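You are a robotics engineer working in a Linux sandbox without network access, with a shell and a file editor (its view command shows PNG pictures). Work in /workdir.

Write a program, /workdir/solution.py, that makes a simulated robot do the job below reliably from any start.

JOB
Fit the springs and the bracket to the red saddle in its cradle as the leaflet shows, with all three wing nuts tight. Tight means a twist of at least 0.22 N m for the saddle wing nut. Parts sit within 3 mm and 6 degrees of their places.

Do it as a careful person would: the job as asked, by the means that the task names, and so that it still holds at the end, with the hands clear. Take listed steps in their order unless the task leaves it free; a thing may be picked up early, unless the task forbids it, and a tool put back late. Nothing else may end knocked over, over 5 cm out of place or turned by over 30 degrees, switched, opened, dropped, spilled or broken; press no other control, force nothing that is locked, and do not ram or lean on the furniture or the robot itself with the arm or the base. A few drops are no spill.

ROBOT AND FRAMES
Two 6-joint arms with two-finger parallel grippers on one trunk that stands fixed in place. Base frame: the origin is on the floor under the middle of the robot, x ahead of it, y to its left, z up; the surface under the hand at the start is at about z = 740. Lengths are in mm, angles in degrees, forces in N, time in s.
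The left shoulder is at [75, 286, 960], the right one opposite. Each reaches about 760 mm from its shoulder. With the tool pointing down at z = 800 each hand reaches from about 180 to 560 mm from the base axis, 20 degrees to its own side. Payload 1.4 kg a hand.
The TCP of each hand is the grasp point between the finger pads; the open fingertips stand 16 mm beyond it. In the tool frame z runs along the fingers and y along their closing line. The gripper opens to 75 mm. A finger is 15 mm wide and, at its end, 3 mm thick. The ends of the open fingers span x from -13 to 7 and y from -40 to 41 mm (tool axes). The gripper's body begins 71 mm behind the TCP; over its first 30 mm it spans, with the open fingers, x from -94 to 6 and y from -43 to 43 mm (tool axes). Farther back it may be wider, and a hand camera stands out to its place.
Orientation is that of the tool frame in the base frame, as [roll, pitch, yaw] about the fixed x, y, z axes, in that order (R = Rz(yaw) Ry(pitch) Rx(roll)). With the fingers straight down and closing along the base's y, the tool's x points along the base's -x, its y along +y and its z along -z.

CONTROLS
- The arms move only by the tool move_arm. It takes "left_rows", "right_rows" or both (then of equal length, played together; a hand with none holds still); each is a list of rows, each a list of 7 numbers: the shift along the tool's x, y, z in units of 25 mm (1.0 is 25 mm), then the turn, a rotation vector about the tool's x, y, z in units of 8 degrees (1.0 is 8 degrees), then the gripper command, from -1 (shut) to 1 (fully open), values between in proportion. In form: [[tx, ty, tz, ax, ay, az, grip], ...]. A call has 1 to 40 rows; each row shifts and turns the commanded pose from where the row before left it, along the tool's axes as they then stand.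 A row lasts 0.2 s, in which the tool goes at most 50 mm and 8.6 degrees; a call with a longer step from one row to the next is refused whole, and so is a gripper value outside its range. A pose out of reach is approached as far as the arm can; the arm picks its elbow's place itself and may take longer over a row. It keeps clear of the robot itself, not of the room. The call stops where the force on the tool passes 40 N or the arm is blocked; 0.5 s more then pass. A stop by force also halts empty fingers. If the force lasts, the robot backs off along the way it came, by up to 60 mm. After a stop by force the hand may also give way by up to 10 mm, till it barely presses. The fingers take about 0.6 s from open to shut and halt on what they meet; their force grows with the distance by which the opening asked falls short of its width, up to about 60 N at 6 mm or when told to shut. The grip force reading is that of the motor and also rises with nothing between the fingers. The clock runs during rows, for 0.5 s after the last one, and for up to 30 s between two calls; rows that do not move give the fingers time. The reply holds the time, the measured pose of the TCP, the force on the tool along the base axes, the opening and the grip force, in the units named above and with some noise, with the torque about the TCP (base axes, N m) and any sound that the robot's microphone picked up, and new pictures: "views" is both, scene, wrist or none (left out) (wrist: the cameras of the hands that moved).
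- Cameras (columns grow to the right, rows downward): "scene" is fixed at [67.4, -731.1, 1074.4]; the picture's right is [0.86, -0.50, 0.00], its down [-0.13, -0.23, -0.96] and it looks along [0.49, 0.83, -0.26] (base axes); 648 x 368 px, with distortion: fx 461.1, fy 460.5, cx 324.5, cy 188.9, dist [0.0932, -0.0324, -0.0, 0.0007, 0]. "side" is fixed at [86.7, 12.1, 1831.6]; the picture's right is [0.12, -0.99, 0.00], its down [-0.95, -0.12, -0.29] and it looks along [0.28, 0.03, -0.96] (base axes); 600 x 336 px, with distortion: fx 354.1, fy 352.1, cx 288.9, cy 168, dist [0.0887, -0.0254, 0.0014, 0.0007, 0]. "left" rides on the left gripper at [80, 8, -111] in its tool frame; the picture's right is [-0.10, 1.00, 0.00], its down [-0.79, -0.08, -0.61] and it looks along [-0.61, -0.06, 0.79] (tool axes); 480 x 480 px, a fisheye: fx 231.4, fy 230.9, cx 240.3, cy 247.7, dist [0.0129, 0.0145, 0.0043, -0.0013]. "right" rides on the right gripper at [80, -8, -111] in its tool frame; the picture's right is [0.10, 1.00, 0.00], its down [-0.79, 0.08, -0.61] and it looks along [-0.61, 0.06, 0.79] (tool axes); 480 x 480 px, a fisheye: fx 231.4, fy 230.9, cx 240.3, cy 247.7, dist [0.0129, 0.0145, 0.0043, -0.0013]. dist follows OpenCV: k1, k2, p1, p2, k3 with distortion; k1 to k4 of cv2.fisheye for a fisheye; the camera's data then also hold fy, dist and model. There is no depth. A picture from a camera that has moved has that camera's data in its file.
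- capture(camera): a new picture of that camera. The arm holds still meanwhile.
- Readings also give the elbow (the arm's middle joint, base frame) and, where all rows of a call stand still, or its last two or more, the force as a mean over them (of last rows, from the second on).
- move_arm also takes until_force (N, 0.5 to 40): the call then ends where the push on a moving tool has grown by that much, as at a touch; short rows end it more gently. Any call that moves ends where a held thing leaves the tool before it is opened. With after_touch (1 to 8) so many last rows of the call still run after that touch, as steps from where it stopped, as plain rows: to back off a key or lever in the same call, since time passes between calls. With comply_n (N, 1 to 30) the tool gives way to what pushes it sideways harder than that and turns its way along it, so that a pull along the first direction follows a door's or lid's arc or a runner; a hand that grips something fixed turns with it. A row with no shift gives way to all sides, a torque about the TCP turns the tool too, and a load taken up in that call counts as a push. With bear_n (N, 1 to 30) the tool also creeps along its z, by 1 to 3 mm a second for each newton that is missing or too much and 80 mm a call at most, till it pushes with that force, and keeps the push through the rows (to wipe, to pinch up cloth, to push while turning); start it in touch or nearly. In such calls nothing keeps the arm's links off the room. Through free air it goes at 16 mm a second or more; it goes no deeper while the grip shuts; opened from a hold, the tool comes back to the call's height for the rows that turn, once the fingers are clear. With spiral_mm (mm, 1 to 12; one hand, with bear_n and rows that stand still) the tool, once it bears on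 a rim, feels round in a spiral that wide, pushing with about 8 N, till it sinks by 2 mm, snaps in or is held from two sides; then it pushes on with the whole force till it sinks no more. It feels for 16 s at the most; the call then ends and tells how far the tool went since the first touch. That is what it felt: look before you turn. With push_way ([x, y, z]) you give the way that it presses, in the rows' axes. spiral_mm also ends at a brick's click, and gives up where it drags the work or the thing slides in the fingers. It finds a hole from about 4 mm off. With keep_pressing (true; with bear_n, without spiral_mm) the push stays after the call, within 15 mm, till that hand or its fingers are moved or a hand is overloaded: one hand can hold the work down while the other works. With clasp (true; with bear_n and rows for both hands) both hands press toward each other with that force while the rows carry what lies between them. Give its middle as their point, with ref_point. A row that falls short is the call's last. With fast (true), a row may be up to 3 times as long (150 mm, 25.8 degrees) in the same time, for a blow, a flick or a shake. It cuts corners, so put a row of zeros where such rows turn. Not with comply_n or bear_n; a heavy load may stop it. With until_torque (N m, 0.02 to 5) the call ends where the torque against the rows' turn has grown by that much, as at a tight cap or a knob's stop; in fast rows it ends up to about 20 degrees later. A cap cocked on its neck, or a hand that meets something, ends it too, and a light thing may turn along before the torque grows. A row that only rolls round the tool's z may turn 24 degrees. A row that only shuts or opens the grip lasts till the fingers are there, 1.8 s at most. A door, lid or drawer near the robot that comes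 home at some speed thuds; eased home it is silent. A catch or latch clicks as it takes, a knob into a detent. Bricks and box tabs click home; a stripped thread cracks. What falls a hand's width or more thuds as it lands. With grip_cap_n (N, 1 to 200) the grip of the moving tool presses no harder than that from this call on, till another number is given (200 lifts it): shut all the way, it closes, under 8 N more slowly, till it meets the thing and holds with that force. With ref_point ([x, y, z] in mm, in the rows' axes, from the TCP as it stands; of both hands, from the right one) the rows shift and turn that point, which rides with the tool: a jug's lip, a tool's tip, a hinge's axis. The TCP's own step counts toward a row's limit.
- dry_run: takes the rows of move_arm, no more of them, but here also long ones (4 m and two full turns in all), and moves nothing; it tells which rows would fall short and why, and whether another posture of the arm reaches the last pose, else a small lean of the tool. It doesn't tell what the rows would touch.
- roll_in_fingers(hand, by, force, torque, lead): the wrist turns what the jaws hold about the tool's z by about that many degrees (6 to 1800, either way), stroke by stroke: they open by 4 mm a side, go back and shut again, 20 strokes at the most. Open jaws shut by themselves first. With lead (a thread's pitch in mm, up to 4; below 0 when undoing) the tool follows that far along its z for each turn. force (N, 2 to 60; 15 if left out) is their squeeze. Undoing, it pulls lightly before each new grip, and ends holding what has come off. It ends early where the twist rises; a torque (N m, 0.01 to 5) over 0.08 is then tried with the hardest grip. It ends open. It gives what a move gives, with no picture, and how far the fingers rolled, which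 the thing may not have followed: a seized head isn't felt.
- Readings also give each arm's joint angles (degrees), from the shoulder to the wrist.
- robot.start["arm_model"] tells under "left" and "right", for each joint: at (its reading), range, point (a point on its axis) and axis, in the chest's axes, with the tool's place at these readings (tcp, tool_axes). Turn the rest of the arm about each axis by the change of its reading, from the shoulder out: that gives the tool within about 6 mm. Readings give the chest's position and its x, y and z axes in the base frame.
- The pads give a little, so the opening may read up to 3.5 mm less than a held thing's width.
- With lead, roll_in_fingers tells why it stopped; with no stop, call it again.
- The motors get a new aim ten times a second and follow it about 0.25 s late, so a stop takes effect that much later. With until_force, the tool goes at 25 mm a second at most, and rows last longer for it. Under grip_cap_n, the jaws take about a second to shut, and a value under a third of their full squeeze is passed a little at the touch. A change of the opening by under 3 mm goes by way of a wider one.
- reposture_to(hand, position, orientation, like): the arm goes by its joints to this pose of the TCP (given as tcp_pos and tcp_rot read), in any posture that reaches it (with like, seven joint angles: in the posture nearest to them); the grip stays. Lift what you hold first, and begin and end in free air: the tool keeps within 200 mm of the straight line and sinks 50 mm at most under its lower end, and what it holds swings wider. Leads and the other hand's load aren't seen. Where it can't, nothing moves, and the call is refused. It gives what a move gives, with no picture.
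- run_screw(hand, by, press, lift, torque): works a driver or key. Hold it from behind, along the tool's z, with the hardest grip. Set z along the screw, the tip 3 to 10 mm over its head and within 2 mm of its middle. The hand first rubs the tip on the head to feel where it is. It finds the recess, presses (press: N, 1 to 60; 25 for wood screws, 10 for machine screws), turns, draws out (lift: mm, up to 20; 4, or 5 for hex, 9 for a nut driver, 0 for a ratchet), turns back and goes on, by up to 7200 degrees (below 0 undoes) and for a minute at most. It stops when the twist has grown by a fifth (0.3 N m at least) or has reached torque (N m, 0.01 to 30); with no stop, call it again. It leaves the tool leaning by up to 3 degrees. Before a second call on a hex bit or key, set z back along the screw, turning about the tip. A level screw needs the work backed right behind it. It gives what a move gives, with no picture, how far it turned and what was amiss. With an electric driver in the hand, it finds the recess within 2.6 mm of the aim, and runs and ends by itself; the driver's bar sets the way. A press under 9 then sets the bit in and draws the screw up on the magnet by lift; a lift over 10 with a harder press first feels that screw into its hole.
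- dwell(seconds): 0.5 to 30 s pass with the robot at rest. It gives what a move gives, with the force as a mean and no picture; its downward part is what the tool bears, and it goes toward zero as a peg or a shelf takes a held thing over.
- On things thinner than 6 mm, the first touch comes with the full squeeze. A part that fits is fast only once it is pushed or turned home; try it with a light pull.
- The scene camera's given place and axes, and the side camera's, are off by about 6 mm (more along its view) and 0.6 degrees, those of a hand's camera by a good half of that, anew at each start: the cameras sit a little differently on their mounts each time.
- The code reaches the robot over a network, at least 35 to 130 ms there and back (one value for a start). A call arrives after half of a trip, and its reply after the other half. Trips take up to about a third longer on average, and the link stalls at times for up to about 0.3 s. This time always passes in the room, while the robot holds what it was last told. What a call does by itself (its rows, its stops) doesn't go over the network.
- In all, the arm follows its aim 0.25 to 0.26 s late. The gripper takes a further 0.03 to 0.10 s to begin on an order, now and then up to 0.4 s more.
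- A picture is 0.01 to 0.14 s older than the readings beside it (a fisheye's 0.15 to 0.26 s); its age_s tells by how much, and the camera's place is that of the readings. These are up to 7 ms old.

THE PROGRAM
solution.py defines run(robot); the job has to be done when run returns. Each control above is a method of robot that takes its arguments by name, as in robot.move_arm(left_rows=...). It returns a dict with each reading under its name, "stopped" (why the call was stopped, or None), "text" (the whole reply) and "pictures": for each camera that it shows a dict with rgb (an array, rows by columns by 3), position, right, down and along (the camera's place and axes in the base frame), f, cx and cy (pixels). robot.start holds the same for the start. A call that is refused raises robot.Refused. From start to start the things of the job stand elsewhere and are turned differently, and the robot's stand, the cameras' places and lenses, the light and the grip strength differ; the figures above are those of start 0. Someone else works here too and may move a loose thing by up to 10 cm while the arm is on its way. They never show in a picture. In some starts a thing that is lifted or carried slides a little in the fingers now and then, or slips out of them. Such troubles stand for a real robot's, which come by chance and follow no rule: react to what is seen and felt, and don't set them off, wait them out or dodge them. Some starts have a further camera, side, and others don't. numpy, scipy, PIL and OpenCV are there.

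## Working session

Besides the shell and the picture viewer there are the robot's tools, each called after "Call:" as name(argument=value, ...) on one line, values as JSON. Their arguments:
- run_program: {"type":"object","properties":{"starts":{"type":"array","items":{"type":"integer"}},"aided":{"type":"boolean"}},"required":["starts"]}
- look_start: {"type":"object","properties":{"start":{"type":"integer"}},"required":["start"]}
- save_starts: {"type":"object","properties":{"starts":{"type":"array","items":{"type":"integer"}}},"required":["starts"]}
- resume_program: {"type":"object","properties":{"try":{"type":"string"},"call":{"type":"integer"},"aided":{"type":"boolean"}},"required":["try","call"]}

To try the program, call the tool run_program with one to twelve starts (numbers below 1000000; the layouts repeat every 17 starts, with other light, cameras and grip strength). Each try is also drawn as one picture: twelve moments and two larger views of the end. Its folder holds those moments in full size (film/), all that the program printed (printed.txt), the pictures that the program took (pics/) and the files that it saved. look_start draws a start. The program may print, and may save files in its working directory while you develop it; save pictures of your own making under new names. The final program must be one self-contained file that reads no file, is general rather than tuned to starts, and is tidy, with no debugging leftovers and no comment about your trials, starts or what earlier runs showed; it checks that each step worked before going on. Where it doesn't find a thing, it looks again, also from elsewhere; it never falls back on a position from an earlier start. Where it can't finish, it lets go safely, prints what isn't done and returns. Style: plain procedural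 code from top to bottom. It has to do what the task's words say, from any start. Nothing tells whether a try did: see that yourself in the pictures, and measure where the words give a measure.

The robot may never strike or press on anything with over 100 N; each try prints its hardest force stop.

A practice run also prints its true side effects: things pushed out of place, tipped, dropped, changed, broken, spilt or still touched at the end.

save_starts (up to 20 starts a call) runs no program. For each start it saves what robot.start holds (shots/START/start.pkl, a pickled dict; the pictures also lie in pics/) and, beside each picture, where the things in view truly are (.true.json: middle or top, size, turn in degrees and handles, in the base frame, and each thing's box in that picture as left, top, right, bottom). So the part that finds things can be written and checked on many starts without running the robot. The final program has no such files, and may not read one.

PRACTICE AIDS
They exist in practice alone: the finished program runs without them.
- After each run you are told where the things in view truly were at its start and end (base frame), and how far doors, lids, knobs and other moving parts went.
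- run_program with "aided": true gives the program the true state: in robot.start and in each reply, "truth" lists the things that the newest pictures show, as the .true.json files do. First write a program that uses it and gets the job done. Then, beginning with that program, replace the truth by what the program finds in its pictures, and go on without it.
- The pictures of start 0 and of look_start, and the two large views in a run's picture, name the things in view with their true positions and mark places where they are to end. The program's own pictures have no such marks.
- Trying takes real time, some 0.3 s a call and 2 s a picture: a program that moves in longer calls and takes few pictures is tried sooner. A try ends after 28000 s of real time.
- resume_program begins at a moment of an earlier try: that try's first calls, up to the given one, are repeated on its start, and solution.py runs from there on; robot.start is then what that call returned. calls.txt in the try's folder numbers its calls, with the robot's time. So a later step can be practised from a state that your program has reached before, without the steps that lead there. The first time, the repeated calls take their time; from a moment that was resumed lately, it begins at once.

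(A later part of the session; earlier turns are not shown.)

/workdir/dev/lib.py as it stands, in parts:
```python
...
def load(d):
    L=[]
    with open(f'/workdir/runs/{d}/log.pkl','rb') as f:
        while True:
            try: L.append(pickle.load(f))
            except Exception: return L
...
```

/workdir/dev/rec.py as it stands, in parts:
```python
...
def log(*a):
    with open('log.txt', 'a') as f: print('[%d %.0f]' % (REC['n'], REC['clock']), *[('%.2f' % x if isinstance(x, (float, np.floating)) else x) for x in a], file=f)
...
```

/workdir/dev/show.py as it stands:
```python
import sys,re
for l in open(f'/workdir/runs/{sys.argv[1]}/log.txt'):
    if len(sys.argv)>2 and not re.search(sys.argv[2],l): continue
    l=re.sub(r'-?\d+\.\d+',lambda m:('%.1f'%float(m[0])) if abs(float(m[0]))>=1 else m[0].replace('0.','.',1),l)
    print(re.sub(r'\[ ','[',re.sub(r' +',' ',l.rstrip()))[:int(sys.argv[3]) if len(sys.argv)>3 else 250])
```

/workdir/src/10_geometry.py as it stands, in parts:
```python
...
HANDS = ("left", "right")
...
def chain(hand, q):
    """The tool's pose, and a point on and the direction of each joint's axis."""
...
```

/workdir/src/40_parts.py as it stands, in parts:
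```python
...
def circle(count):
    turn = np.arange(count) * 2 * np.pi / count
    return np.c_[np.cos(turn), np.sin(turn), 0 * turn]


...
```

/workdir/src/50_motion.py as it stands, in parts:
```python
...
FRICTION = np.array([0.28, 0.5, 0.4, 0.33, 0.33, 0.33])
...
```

View /workdir/tmp/a.png

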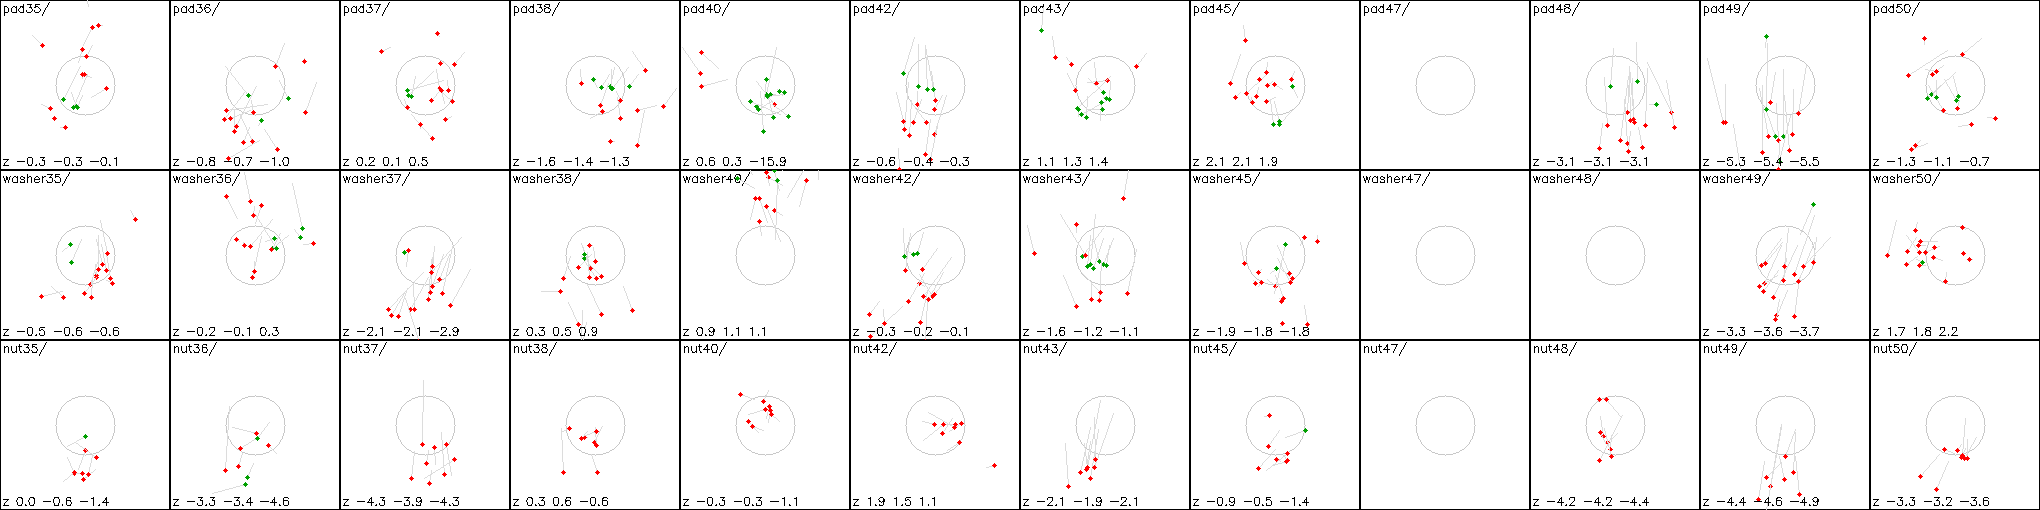

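```bash
cd /workdir && for s in 35 43 48 49 50 36 45; do echo == $s; python dev/show.py 007_start$s | sed -n '/PLAN nut/,$p' | grep -E "PLAN|shut|span|turn|pull|back|end" | sed 's/lag \[[^]]*\]//' | cut -c1-150; done
```

```text
== 35
[270 684] PLAN nut right 2 25.0 True [521.5 -257.8 749. ] [521.0, -257.0, 760.0]
[277 704] shut 15.4 16.0 [4.3 1.7 -3.8] [-1.8 -.7 3.5]
[307 753] span 75 30
[308 758] turn [-3.5 -.12 -.96] tilt [-.01 .56 74.9] F [-1.9 -1.2 2.4] Tz -.01  w 15.0 75
[309 760] turn [-3.8 1.3 -.53] tilt [-.03 .21 49.1] F [2.7 .9 6.2] Tz .00  w 15.0 48.8
[310 763] turn [-2.8 .34 -.42] tilt [.02 .24 22.6] F [1. .5 3.7] Tz .05  w 15.0 22.5
[311 765] turn [-1.9 -.75 -1. ] tilt [-.03 .25 -3.3] F [-1.2 -2.8 2.9] Tz .05  w 15.0 -3.8
[312 768] turn [-1.8 -1.5 -1.4] tilt [-.29 .35 -29.9] F [-2.2 -2.2 2.6] Tz .01  w 15.0 -30.0
[314 770] pull [-.96 -1.5 -.25] tilt [-.37 .71 -.16] F [-3. -2.8 -.3] Tz .03  w 15.0
[315 771] back [.26 -1.3 -.28] tilt [-.01 -.03 -.21] F [.2 -1. .6] Tz .00  w 15.0
[319 774] end [('saddle wing nut', [515.0, 18.0, 832.0], 0, [821.0, 844.0])]
== 43
[271 693] PLAN nut left 1 .00 True [308.5 45.1 740. ] [309.0, 45.0, 751.0]
[277 713] shut 15.1 16.0 [-.68 1.1 -3.9] [-.2 1. 4.3]
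[307 770] span 100 25
[308 776] turn [2.1 -1.9 -1.8] tilt [-1.0 .19 99.7] F [2.5 -1.7 3.9] Tz -.02  w 15.1 100
[309 778] turn [1.2 .65 -2.8] tilt [-.62 .1 69.4] F [1.1 -.4 1.8] Tz .02  w 15.1 68.8
[310 781] turn [1.1 -.25 -2.8] tilt [-.93 .02 37.9] F [1.6 -.5 2.9] Tz .05  w 15.1 37.5
[311 784] turn [-.18 -.13 -3.2 ] tilt [-.87 .14 6.6] F [.8 .1 3.5] Tz .03  w 15.1 6.2
[312 786] turn [-1.1 1.3 -2.9] tilt [-.76 .14 -24.5] F [2.2 -.9 2.6] Tz .05  w 15.1 -25.0
[314 788] pull [-2.6 1.1 -2.2] tilt [-.48 .69 .28] F [1.8 0. -5. ] Tz .07  w 15.1
[315 790] back [-1.4 .37 -2.7] tilt [-.64 .37 .18] F [.4 .3 -.2] Tz .02  w 15.1
[319 793] end [('saddle washer', [406.0, 203.0, 759.0], 0, [758.0, 760.0]), ('saddle wing nut', [406.0, 203.0, 832.0], 0, [821.0, 843.0])]
== 48
[145 337] PLAN nut left 0 .00 True [264.0 98.1 740. ] [264.0, 98.0, 751.0]
[151 350] shut 15.2 16.0 [1.5 -5.3 -3.8] [-1.6 .4 6.8]
[181 402] span 95 100
[182 408] turn [-1.7 3.8 -4.7] tilt [.11 -1.0 88.2] F [4.9 1.4 3.4] Tz -1.3  w 15.8 95
[183 412] turn [-1.2 1.8 -5.5] tilt [.09 .15 47.1 ] F [.2 1.3 .9] Tz .01  w 15.2 46.2
[184 416] turn [-.5 .25 -5.7] tilt [-.49 -.11 -2.0] F [-2.2 -1.3 1.2] Tz .04  w 15.2 -2.5
[185 420] turn [-.07 -.93 -5.6] tilt [-.49 -.77 -50.9] F [3.8 .3 3.9] Tz .07  w 15.0 -51.2
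[186 423] turn [-1.3 -1.4 -6.2] tilt [-.86 -.5 -99.3] F [1. 1. 3.5] Tz .06  w 15.0 -100.0
[188 426] pull [-2.2 -.74 -5.4] tilt [-.72 .48 .26] F [0. -.1 -3.6] Tz .05  w 15.0
[189 428] back [-1.6 -.95 -5.6] tilt [-.78 .26 .25] F [1.4 1.1 -2.5] Tz .02  w 15.0
[193 432] end [('rubber pad', [472.0, 302.0, 764.0], 0, [758.0, 771.0]), ('saddle wing nut', [472.0, 302.0, 832.0], 0, [821.0, 843.0])]
== 49
[213 494] PLAN nut left 0 12.5 True [361.9 -130.6 749. ] [362.0, -130.0, 760.0]
[219 510] shut 15.4 16.0 [2.3 -2.2 -5.5] [-1.2 1.3 4.3]
[249 560] span 95 100
[250 566] turn [-2.4 2.2 -4.8] tilt [.9 -.12 94.8] F [2.1 .7 3.3] Tz -.03  w 15.4 95
[251 570] turn [.25 4.8 -4.8] tilt [.14 -.15 47. ] F [2.4 -.4 .5] Tz .05  w 15.4 46.2
[252 573] turn [2.2 1.1 -6.0] tilt [.17 -.24 -2.0] F [1.3 -.2 .9] Tz .03  w 15.2 -2.5
[253 577] turn [.77 -1.5 -6.4 ] tilt [-.61 -.22 -51. ] F [-3. -.3 .1] Tz .08  w 15.1 -51.2
[254 581] turn [-1.1 -3.1 -6.3] tilt [-1.3 -.6 -99.6] F [-1. -1. 1.7] Tz .05  w 15.1 -100.0
[256 583] pull [-1.7 -2.2 -4.8] tilt [-.95 .61 .16] F [-2.6 -.1 -5.7] Tz .04  w 15.1
[257 585] back [-.49 -2.5 -5.6] tilt [-1.0 .32 .12] F [2. -.2 -1. ] Tz .03  w 15.1
[261 588] end [('saddle washer', [538.0, 280.0, 759.0], 180, [758.0, 760.0]), ('rubber pad', [508.0, 271.0, 773.0], 90, [752.0, 794.0]), ('saddle wing
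== 50
[274 740] PLAN nut left 1 .00 True [294.5 -88.8 740. ] [295.0, -88.0, 751.0]
[281 764] shut 15.2 16.0 [-.91 .11 1.2] [-1.3 1.5 -.5]
[311 816] span 100 20
[312 822] turn [5.5 -7.2 -3.3] tilt [-1.5 -1.3 94.1] F [-1. -2.5 3.1] Tz -.81  w 26.0 100
[313 824] turn [5.9 -15.2 -5. ] tilt [-2.9 .22 87.5] F [-1.7 -.2 -1. ] Tz .05  w .00 70.0
[314 827] turn [5.4 -10.8 -8.7] tilt [-2.3 .31 40.2] F [2.4 -1.9 1.8] Tz .08  w .00 40.0
[315 829] turn [4.8 -12.3 -8.3] tilt [-2.7 -.35 9.5] F [2.6 -3. .1] Tz .03  w .00 10.0
[316 832] turn [6.3 -13. -7.2] tilt [-2.4 -1.3 -20.6] F [1.7 -2.9 .9] Tz .02  w .00 -20.0
[318 835] pull [7.8 -8.7 3.3] tilt [-1.9 -1.4 -.06] F [1.3 -2.1 -2.4] Tz -.01  w .00
[319 838] back [8.2 -9.0 1.7 ] tilt [-1.9 -1.5 -.26] F [.8 -2.6 1.7] Tz .05  w .00
[323 842] end [('rubber pad', [406.0, 202.0, 764.0], 0, [758.0, 771.0]), ('saddle wing nut', [406.0, 202.0, 832.0], 0, [821.0, 844.0])]
== 36
[273 698] PLAN nut right 2 .00 True [393.6 -372.2 740. ] [394.0, -372.0, 751.0]
[280 719] shut 15.8 16.0 [2.5 -4.6 -4.8] [-2.4 1.1 5.7]
[311 778] span 15 20
[312 780] turn [-3.7 -.5 -4.3] tilt [-.16 .69 12.6] F [1.2 2.1 4.3] Tz -.44  w 16.0 15
[313 781] turn [-4.2 2. -4.9] tilt [-.32 1.0 6.9] F [1. 1. 3.8] Tz .06  w 16.0 6.2
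[314 783] turn [-2.1 1.2 -5.1] tilt [-.2 .93 -1.7] F [-2.3 -2.2 2.3] Tz .04  w 16.0 -2.5
[315 785] turn [-.53 2.6 -4.3] tilt [.08 .14 -10.5] F [-2.2 -.8 2.3] Tz .01  w 16.0 -11.2
[316 787] turn [9.7 10.2 2.2] tilt [2.6 -2.4 -21.0] F [-12.4 -8.1 7.3] Tz .05  w 16.4 -20.0
[318 789] pull [3.2 5.1 -9.4] tilt [1.4 -1.4 -6.8] F [3.1 2.4 .8] Tz -.02  w 16.4
[319 792] back [6.6 7.6 -1.3] tilt [2.0 -1.3 1.7] F [3.9 2. -.2] Tz -.10  w 16.2
[323 795] end [('saddle washer', [501.0, -25.0, 759.0], 0, [758.0, 760.0]), ('saddle wing nut', [516.0, -32.0, 833.0], 0, [821.0, 844.0])]
== 45
[245 674] PLAN nut right 2 20.0 True [420.1 -252.4 740. ] [421.0, -252.0, 751.0]
[252 692] shut 15.1 16.0 [3.0 -3.1 -4.4] [-.6 -.8 1.1]
[282 740] span 70 35
[283 745] turn [.75 5.9 2.7] tilt [3.4 1.1 57.8] F [-.1 4. 3.8] Tz -2.0  w 16.2 70
[284 747] turn [-1.8 1.6 -.5 ] tilt [1.3 .57 43.8] F [2.4 2.5 5.5] Tz .01  w 15.0 43.8
[285 750] turn [-.67 1.0 -.41] tilt [.8 .53 17.6] F [.7 2. 5.2] Tz .03  w 15.0 17.5
[286 752] turn [-.14 -.17 -1.4] tilt [.28 .6 -8.7] F [-3.2 -4.6 3.5] Tz .01  w 15.0 -8.8
[287 755] turn [.81 -.66 -1.4] tilt [.23 .12 -35.0] F [2. 1.2 6.7] Tz .07  w 15.0 -35.0
[289 757] pull [2.0 -0. .03] tilt [.24 .05 -.06] F [-1.9 -2.7 -2.3] Tz .00  w 15.0
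[290 758] back [1.7 -.54 .52] tilt [.33 -.26 -.11] F [2.4 .7 2.4] Tz .02  w 15.0
[294 762] end [('rubber pad', [466.0, 67.0, 764.0], 0, [758.0, 771.0]), ('saddle wing nut', [466.0, 67.0, 832.0], 0, [821.0, 844.0])]
```

```bash
cd /workdir && for s in 35 36 37 40 42 43 45 48 49 50; do echo == $s; python dev/show.py 007_start$s | grep -E "PLAN|take|at 0|shut|stud" | sed -E 's/^\[[0-9 ]*\] //; s/True.*//' | tr '\n' '|' | sed 's/PLAN/\n/g' | cut -c1-270; echo; done
```

```text
== 35

 pad left 1 .00 |take pad [.59 -.38 -0. ] .89|take pad [-.14 -.52 -0. ] .76|at 0 [1.5 .93 -.86] .86 [-.3 1.3 4.3]|shut 30.7 32.0 [1.5 .29 -.88] [-1.5 1.8 3.1]|stud [1.2 -1.1 0. ] .77 held [.03 -.06 .02] .91|stud [1.8 -1.6 0. ] .60 held [-.01 .02 .02] .91|
 washer left 1 .00 |take washer [-.04 .47 -0. ] .70|take washer [-.9 -.12 -0. ] .77|at 0 [-3.4 3.8 -1.3] 1.3 [.8 .4 4.8]|shut 19.2 22.0 [-3.1 1.7 -1.1 ] [-.3 1.7 4. ]|stud [-.06 -1.2 0. ] .81 held [-.23 -.35 -.02] .81|stud [-.22 -1.7 0. ] .86 held [.02 -.13 0. ] .87|
 nut right 2 25.0 |take nut [.64 .33 0. ] .60|take nut [.47 .32 0. ] .56|at 0 [5.9 1.7 -4.7] 1.7 [-2.2 -1.6 4.6]|shut 15.4 16.0 [4.3 1.7 -3.8] [-1.8 -.7 3.5]|stud [.72 1.0 -0. ] .77 held [.16 -.03 -.06] .60|stud [.94 .96 0. ] .79 held [.12 -.11 -.09] .61|

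== 36

 pad left 1 .00 |take pad [.97 -2.5 -0. ] .83|take pad [-.09 -.59 -0. ] .78|at 0 [-.41 -3.0 -2.7] 2.7 [-1.9 -.2 6. ]|shut 28.4 32.0 [.14 -2.7 -2.7] [-1.2 .2 5.6]|stud [.96 1.5 0. ] .54 held [-.06 .05 .01] .73|stud [.91 1.1 0. ] .56 held [-.06 -.06 0. ] .76|
 washer right 2 .00 |take washer [.58 .03 -0. ] .68|take washer [-.21 -.02 -0. ] .67|at 0 [-2.4 -.62 -1.9 ] 1.9 [1.9 -.4 5.6]|shut 19.8 22.0 [-2.4 -3.5 -1.5] [.9 -.9 5.6]|stud [.52 3.2 0. ] .77 held [-.4 -.27 -0. ] .79|stud [.55 3.8 0. ] .71 held [.03 .01 -0. ] .83|
 nut right 2 .00 |take nut [.66 -1.1 0. ] .29|take nut [-.34 -.56 0. ] .32|at 0 [2.0 -3.1 -4.9] 4.9 [-1.4 .7 6.6]|shut 15.8 16.0 [2.5 -4.6 -4.8] [-2.4 1.1 5.7]|stud [3.7 1.3 -0. ] .53 held [-.85 .25 -.02] .34|stud [2.4 3.0 0. ] .47 held [-.04 .11 .01] .35|

== 37

 pad left 1 .00 |take pad [-1.1 -1.7 0. ] .53|take pad [.22 -.71 0. ] .46|at 0 [1.4 -2.6 -2.8] 2.8 [-1.2 1.2 4.1]|shut 30.5 32.0 [.52 -1.2 -1.9] [-2.4 1.7 3.2]|stud [.43 -2.0 0. ] .64 held [-0. -.13 .01] .88|stud [.25 -1.9 0. ] .65 held [.01 .01 .01] .89|
 washer left 1 .00 |take washer [.4 .26 -0. ] .74|take washer [.2 -.05 0. ] .68|at 0 [2.3 3.0 -3.1] 3.1 [-1. .6 3.7]|shut 19.2 22.0 [.99 -.1 -3.2] [.9 .1 3.8]|stud [1.2 1.9 0. ] .98 held [.25 .11 -.03] .81|stud [1.1 2.1 0. ] .89 held [.02 -.01 -.02] .80|
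 nut left 0 7.5 |take nut [-.27 -.73 0. ] .67|take nut [2.4 .46 0. ] .47|at 0 [5.2 .37 -4. ] 3.3 [-2. 2.4 3.5]|shut 15.7 16.0 [5. 5.2 -3.7] [-1.9 2.5 4.3]|stud [3.2 -.17 0. ] .81 held [-.08 -.17 .01] .46|stud [2.6 -.11 0. ] .87 held [-.05 .14 .01] .49|

== 40

 pad right 2 -7.5 |take pad [-.2 1.2 -0. ] .73|take pad [.16 -.42 -0. ] .63|at 0 [.15 1.2 -.51] .52 [-2.5 -.6 2.3]|shut 30.3 32.0 [-.24 1.9 -.67] [-2.1 -.6 2. ]|stud [0. 0. 0.] .00 held [-.06 -.12 .03] .70|stud [0. 0. 0.] .00 held [.05 .2 .03] .74|
 washer left 0 .00 |take washer [-.33 -.84 -0. ] .86|take washer [.05 .87 -0. ] .77|at 0 [.3 2.9 -2.8] 2.8 [1.7 -2.9 4. ]|shut 19.4 22.0 [1.5 -.9 -2.3] [-.2 .2 2.6]|stud [1.6 -4.2 -0. ] .74 held [.11 -.41 0. ] .77|stud [1.8 -3.4 -0. ] .40 held [.04 .06 .01] .75|
 nut left 0 .00 |take nut [-.39 -1.0 0. ] .64|take nut [-.18 -.89 0. ] .63|at 0 [1.5 -1.7 -2.6] 2.6 [-1.9 .1 6.9]|shut 15.6 16.0 [1.3 -1.3 -2.5] [-1.6 .9 7.1]|stud [.16 .95 0. ] .26 held [.04 -.06 -.02] .74|stud [.47 .42 0. ] .26 held [-.07 -.03 -.01] .73|

== 42

 pad left 1 .00 |take pad [.5 -1.2 -0. ] .78|take pad [0. -.23 -0. ] .61|at 0 [2.3 -1.1 -2.0] 2.0 [-.2 .9 4.8]|shut 30.6 32.0 [2.0 -3. -2.1] [.5 -.7 4.2]|stud [-.25 -1.1 0. ] .60 held [.1 -0. .04] .87|stud [-.46 -1.4 0. ] .49 held [.05 .04 .02] .87|
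 washer left 1 .00 |take washer [-.34 .18 -0. ] .68|take washer [.16 .2 -0. ] .59|at 0 [-1.4 2.5 -1.7] 1.7 [.7 -.2 4.9]|shut 19.2 22.0 [-1.5 .8 -1.6] [.5 -.2 3.9]|stud [.13 -.01 -0. ] .75 held [.11 -.04 -.01] .77|stud [.19 -.71 0. ] .81 held [-.04 -.08 -.01] .81|
 nut right 2 22.5 |take nut [.5 -1.1 0. ] .66|take nut [-.18 -.06 0. ] .62|at 0 [1.9 3.3 -.86] .07 [.4 -.1 4.6]|shut 15.0 16.0 [2.3 1.6 -.92] [.5 -.3 3.5]|stud [-.76 1.5 -0. ] .71 held [.06 -.18 -.02] .79|stud [.05 1.5 0. ] .74 held [.08 -.25 -.04] .80|

== 43

 pad right 2 -2.5 |take pad [-.63 .13 -0. ] .80|take pad [.57 -.48 -0. ] .64|at 0 [-1.1 .19 -.7 ] .65 [-.9 0. 1.6]|shut 28.9 32.0 [-1.1 -.74 -.79] [.5 .5 3. ]|stud [-.14 -.28 0. ] .60 held [.09 .16 .03] .75|stud [.62 -.83 0. ] .48 held [.01 -.01 .02] .72|
 washer left 1 .00 |take washer [-.64 .81 0. ] .63|take washer [.55 1.1 -0. ] .63|at 0 [-2.4 3.4 -3.2] 3.2 [-1.4 2.3 4.1]|shut 19.2 22.0 [-1.9 3.0 -3.3] [-2.2 .8 4.1]|stud [-.27 -.48 0. ] .77 held [-.22 .04 -0. ] .83|stud [-.51 -.73 0. ] .84 held [.13 -.11 -.01] .81|
 nut left 1 .00 |take nut [-.81 .42 0. ] .59|take nut [.37 -.24 0. ] .55|at 0 [.53 1.8 -3.9] 3.9 [-.2 1.7 4.3]|shut 15.1 16.0 [-.68 1.1 -3.9] [-.2 1. 4.3]|stud [-.73 -1.2 0. ] .70 held [-.01 .22 -.03] .68|stud [-.59 -.58 0. ] .68 held [.06 .1 -.03] .73|

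== 45

 pad right 2 20.0 |take pad [-.56 2.0 -0. ] .81|take pad [1.2 -1.4 -0. ] .81|at 0 [5.6 -.88 -2.9] .76 [-3.1 -1.4 3.7]|shut 29.5 32.0 [2. 1.2 -1.5] [-1.7 -.3 2.4]|stud [1.5 1.2 -0. ] .77 held [-.16 .25 .11] .80|stud [.61 .34 0. ] .73 held [.19 .25 -.05] .71|
 washer left 1 .00 |take washer [-2.2 1.1 -0. ] .82|take washer [-.26 -.33 -0. ] .82|at 0 [-1.8 -4.0 -3.3] 3.3 [-.4 1. 6.3]|shut 20.6 22.0 [-1.4 -1.6 -3.2] [-.7 -.6 4.2]|stud [1.6 .1 0. ] .83 held [.08 -.43 -.01] .89|stud [1.4 -.41 -0. ] .80 held [0. .02 -.01] .88|
 nut right 2 20.0 |take nut [1.1 -1.4 0. ] .65|take nut [.5 .04 0. ] .62|at 0 [3.4 -3.2 -4.7] 3.2 [-.8 -.3 2.4]|shut 15.1 16.0 [3.0 -3.1 -4.4] [-.6 -.8 1.1]|stud [2.7 1.3 0. ] .77 held [.12 .24 -.07] .49|stud [2.7 .43 0. ] .71 held [.05 -.05 -.06] .54|

== 48

 pad left 0 .00 |take pad [1.6 .55 -0. ] .80|take pad [-.07 -1.2 -0. ] .72|at 0 [1.7 .02 -2.9] 2.9 [.9 1.7 6.9]|shut 30.6 32.0 [1.2 -1.4 -2.8] [.2 .3 5.3]|stud [.91 -.46 0. ] .75 held [.18 -.21 .05] .93|stud [.83 -1.3 0. ] .77 held [.01 -.03 .04] .94|
 washer left 0 .00 |take washer [-2.2 1.2 -0. ] .84|take washer [-.61 -.19 -0. ] .87|at 0 [-.46 -4.3 -4.1] 4.1 [-1. .4 4.4]|shut 1.8 22.0 [-.66 -1.2 -4.0] [-.1 -.5 5. ]|
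 nut left 0 .00 |take nut [-1.9 -.3 -0. ] .44|take nut [-.06 -.67 0. ] .56|at 0 [.67 -1.5 -3.8] 3.8 [-.1 .4 6.4]|shut 15.2 16.0 [1.5 -5.3 -3.8] [-1.6 .4 6.8]|stud [1.1 -.71 -0. ] .60 held [.23 -.26 -.02] .60|stud [1.4 -.35 -0. ] .52 held [-.07 -.14 -.01] .61|

== 49

 pad left 0 .00 |take pad [-2.3 .21 0. ] .87|take pad [-.42 -.62 0. ] .76|at 0 [.95 -2.8 -5.7] 5.7 [0. -.1 4.6]|shut 30.1 32.0 [.88 -.55 -5.4] [-.4 -.2 5.3]|stud [-.24 1.1 0. ] .64 held [-.24 -.07 -.04] .93|stud [.55 -.48 0. ] .43 held [.01 -.03 -.02] .93|
 washer left 0 .00 |take washer [-.03 .59 -0. ] .61|take washer [-.5 .28 -0. ] .51|at 0 [1.5 2.4 -4.0] 4.0 [.5 .7 4.2]|shut 19.2 22.0 [.01 1.0 -3.7] [.3 .5 4.8]|stud [1.0 .35 0. ] .86 held [.88 -.35 .01] .30|stud [.58 .18 0. ] .81 held [1.3 -.1 -.01] .31|
 nut left 0 12.5 |take nut [.41 .22 0. ] .23|take nut [-1.4 -1.2 0. ] .44|at 0 [2.5 1.1 -5.3] 4.7 [-2.3 3.4 4.1]|shut 15.4 16.0 [2.3 -2.2 -5.5] [-1.2 1.3 4.3]|stud [1.8 .52 -0. ] .39 held [.31 -0. -.1 ] .58|stud [1.8 -.26 -0. ] .39 held [-.1 .02 -.02] .62|

== 50

 pad left 1 .00 |take pad [-.36 -.69 -0. ] .87|take pad [-.85 -1.4 0. ] .82|at 0 [3.6 -4.5 -3.0] 3.0 [-1.8 .9 6.7]|shut 29.6 32.0 [2.7 -2.1 -2.8] [-.5 .6 6.7]|stud [-.32 -1.2 -0. ] .59 held [.1 -.03 .05] .89|stud [.44 -1.8 0. ] .34 held [.01 .02 .02] .89|
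 washer right 2 .00 |take washer [-.49 .72 0. ] .81|take washer [.43 -.32 0. ] .81|at 0 [-2.8 2.6 -1.5] 1.5 [-.7 -.6 4.7]|shut 27.8 22.0 [-2.1 1.2 -1.7] [-1. -1.5 5. ]|stud [-1.5 1.4 0. ] .59 held [-1.6 -.9 -.04] .21|stud [-1.3 .38 0. ] .52 held [-.63 -.02 -0. ] .29|
 nut left 1 .00 |take nut [-1.2 .12 0. ] .68|take nut [.3 -.41 0. ] .63|at 0 [-.97 -.22 1.2] -1.2 [-1.7 2.7 1.6]|shut 15.2 16.0 [-.91 .11 1.2] [-1.3 1.5 -.5]|stud [-.68 -1.4 0. ] .77 held [-.26 -.42 -.03] .66|stud [-.72 -1.3 0. ] .72 held [-.25 .02 -.02] .66|
```

```bash
cd /workdir && rm -f tmp/a.png && cat > tmp/c.py <<'E'
exec(open('dev/lib.py').read())
im=np.full((2*400,3*600,3),255,np.uint8)
K=[];
for j in range(6):
    o=(j%3*600+300,j//3*400+200)
    for v in (-2,-1,0,1,2): cv2.line(im,(o[0]+v*100,o[1]-200),(o[0]+v*100,o[1]+200),(220,220,220));cv2.line(im,(o[0]-300,o[1]+v*80),(o[0]+300,o[1]+v*80),(220,220,220))
for r in sorted(glob.glob('runs/007_*/log.txt')):
  L=load(r.split('/')[1])
  for h in HANDS:
    sp=[e['n'] for e in L if e['kind']=='state' and e['tag']=='spiral' and e['hand']==h]
    M=[e for e in L if e['kind']=='move' and e['hand']==h]
    A=np.array([e['aim']-e['q'] for e in M if e['n']<(sp[0] if sp else 999) and np.abs(e['force']).max()<2.5])
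    print(r[14:16],h[0],A[:5].mean(0),A[5:16].mean(0),A[16:].mean(0) if len(A)>20 else '')
    for a,e in zip(M,M[1:]):
      if not sp or e['n']<sp[0] or any(0<=e['n']-n<=3 for n in sp): continue
      (p,R),pts,ax=chain(h,e['q']);tau=((np.cross(p-pts,e['force'])/1000+e['torque'])*ax).sum(1)
      if np.abs(e['force']).max()>2.5 or abs(tau[5])>.2: K.append([e['aim']-e['q'],tau]);continue
      for j in range(6):
        o=(j%3*600+300,j//3*400+200)
        cv2.circle(im,(int(o[0]+np.clip(e['aim'][j]-a['q'][j],-2.9,2.9)*100),int(o[1]-160*np.clip(e['aim'][j]-e['q'][j],-1.2,1.2))),1,(255,0,0) if h=='left' else (0,0,255),-1)
cv2.imwrite('tmp/a.png',im)
K=np.array(K)
for j in range(6):
    k=abs(K[:,0,j])>FRICTION[j]+.15;x=K[k,0,j]-np.sign(K[k,0,j])*FRICTION[j];print(j,k.sum(),np.degrees(-(x@K[k,1,j])/(x@x)))
E
python tmp/c.py
```

```text
35 l [-0.03 -0.28  0.05  0.05 -0.13 -0.01] [-0.09  0.76 -0.03 -0.05  0.12 -0.11] [ 0.    0.04 -0.25  0.06  0.15  0.02]
35 r [ 0.02 -0.11 -0.07  0.02  0.08 -0.  ] [-0.02  0.78 -0.35 -0.03 -0.09 -0.06] [-0.18  0.32 -0.45  0.08 -0.07 -0.16]
36 l [-0.06  0.05 -0.14  0.07 -0.08  0.25] [ 0.02  1.09 -0.5   0.04  0.13  0.03] [ 0.18  0.08  0.01 -0.38 -0.14  0.24]
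36 r [-0.   -0.24  0.14 -0.13  0.1  -0.23] [-0.05  0.08  0.25 -0.14 -0.08  0.01] [ 0.3  -0.76  1.51 -0.75  0.02  0.3 ]
37 l [-0.02 -0.18 -0.15  0.1   0.02  0.05] [-0.06  0.83 -0.3   0.07  0.12  0.01] [-0.04 -0.18  0.1  -0.09 -0.03  0.03]
37 r [-0.04 -0.34  0.14 -0.21  0.1  -0.14] [-0.13  0.29  0.33 -0.25 -0.06 -0.08] 
38 l [ 0.1  -0.09 -0.28  0.06  0.15  0.22] [-0.01  0.57 -0.02 -0.21  0.13 -0.11] [ 0.37 -0.08  0.16 -0.25  0.24  0.29]
38 r [-0.01 -0.26  0.11 -0.    0.11 -0.22] [-0.07  0.39  0.06 -0.13  0.01 -0.02] [-0.08  0.17 -0.13 -0.03  0.16  0.04]
40 l [ 0.1  -0.21  0.09 -0.   -0.    0.1 ] [-0.01  0.78 -0.3   0.02  0.17 -0.01] [ 0.12 -0.52  1.53 -0.69 -0.37  0.01]
40 r [ 0.11 -0.08 -0.17  0.19  0.13  0.02] [-0.12  0.71 -0.2   0.02  0.11 -0.05] [-0.08 -0.31 -0.21  3.   -0.06  0.37]
42 l [-0.05 -0.36  0.02  0.09 -0.21  0.11] [-0.06  0.93 -0.37  0.    0.02 -0.05] [-0.24  0.21 -0.17 -0.18 -0.02 -0.2 ]
42 r [-0.06 -0.27 -0.06 -0.01 -0.03 -0.12] [-0.05  0.3   0.18 -0.22 -0.11 -0.05] [ 0.12 -0.3   0.34 -0.32 -0.01  0.17]
43 l [ 0.   -0.22  0.03 -0.09 -0.06  0.05] [-0.1   0.71 -0.33  0.07  0.05 -0.06] [-0.15  0.25 -0.03  0.14 -0.01 -0.41]
43 r [-0.03 -0.09 -0.13  0.01  0.05 -0.05] [-0.14  0.76 -0.24 -0.   -0.18 -0.16] [-0.03 -0.43  0.89 -0.58  0.11  0.02]
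45 l [ 0.01 -0.2  -0.09 -0.1  -0.04  0.1 ] [ 0.03  0.75 -0.2   0.04  0.15  0.05] [ 0.25  0.36 -0.3  -0.24  0.07  0.14]
45 r [-0.01 -0.06  0.03 -0.09  0.12 -0.1 ] [-0.11  0.55  0.01  0.15  0.   -0.07] [-0.02 -0.01  0.01  0.01  0.19  0.05]
48 l [-0.01 -0.25  0.12 -0.11  0.01  0.12] [ 0.05  0.77 -0.28 -0.12  0.11 -0.11] [ 0.16 -0.37  0.45 -0.46  0.08  0.28]
48 r [-0.1  -0.27  0.04 -0.17  0.06 -0.1 ] [-0.12  0.41  0.32 -0.42 -0.01 -0.02] 
49 l [ 0.06 -0.31  0.14 -0.05  0.03  0.03] [-0.12  0.96 -0.32 -0.06  0.12 -0.15] [-0.2  -0.25  0.38 -0.56 -0.2  -0.31]
49 r [-0.08 -0.14 -0.17 -0.05 -0.06 -0.09] [-0.1   0.65 -0.24  0.05 -0.06 -0.1 ] 
50 l [-0.04 -0.14 -0.06 -0.09 -0.11  0.06] [-0.15  0.33  0.08 -0.14 -0.04 -0.15] [-0.02 -0.2   0.22 -0.28  0.06 -0.04]
50 r [-0.02 -0.1   0.02 -0.13  0.13 -0.03] [-0.09  0.71 -0.28 -0.01  0.08  0.07] [-0.   -0.54  1.22 -0.71  0.1   0.07]
0 31 86.3856256083034
1 322 103.81906354883505
2 248 81.64670305278057
3 309 3.243422656185988
4 147 17.11908538030357
5 61 8.978293364303711
```

View /workdir/tmp/a.png

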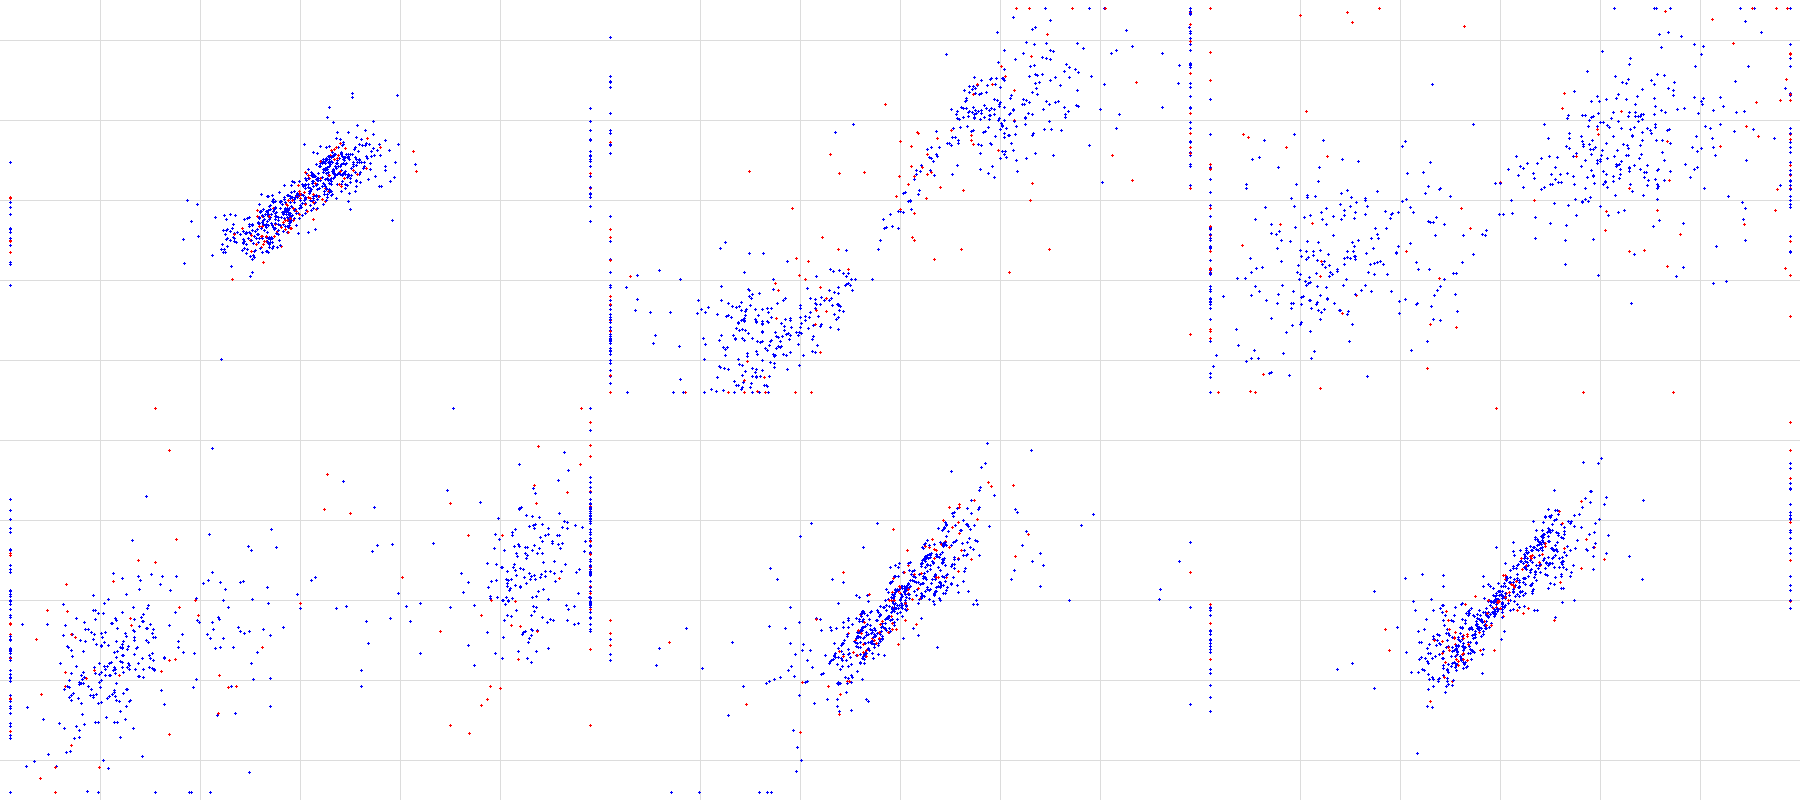

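```bash
cd /workdir && rm -f tmp/a.png && cat > tmp/c.py <<'E'
exec(open('dev/lib.py').read())
ims=[]
for s in (38,42,49,36,37,43):
  L=load('007_start%d'%s);im=np.full((200,1750,3),255,np.uint8);cv2.line(im,(0,100),(1750,100),0);cv2.line(im,(0,0),(1750,0),0);cv2.putText(im,str(s),(2,14),0,.5,0)
  prev=None
  for e in L:
    if e['kind']=='move':
      lag=e['aim']-e['q'];x=e['n']*5
      cv2.circle(im,(x,int(195-e['width']*.3)),1,(0,0,0) if e['hand']=='left' else (150,150,150),-1)
      for j,c in ((0,(0,0,255)),(4,(0,160,0)),(5,(255,0,0))): cv2.circle(im,(x,int(100-100*lag[j])),2,c,-1)
    if e['kind']=='state' and e['tag']=='spiral': cv2.line(im,(e['n']*5,0),(e['n']*5,200),(200,0,200))
  ims.append(im)
cv2.imwrite('tmp/a.png',np.vstack(ims))
E
python tmp/c.py
```

```text
(no output)
```

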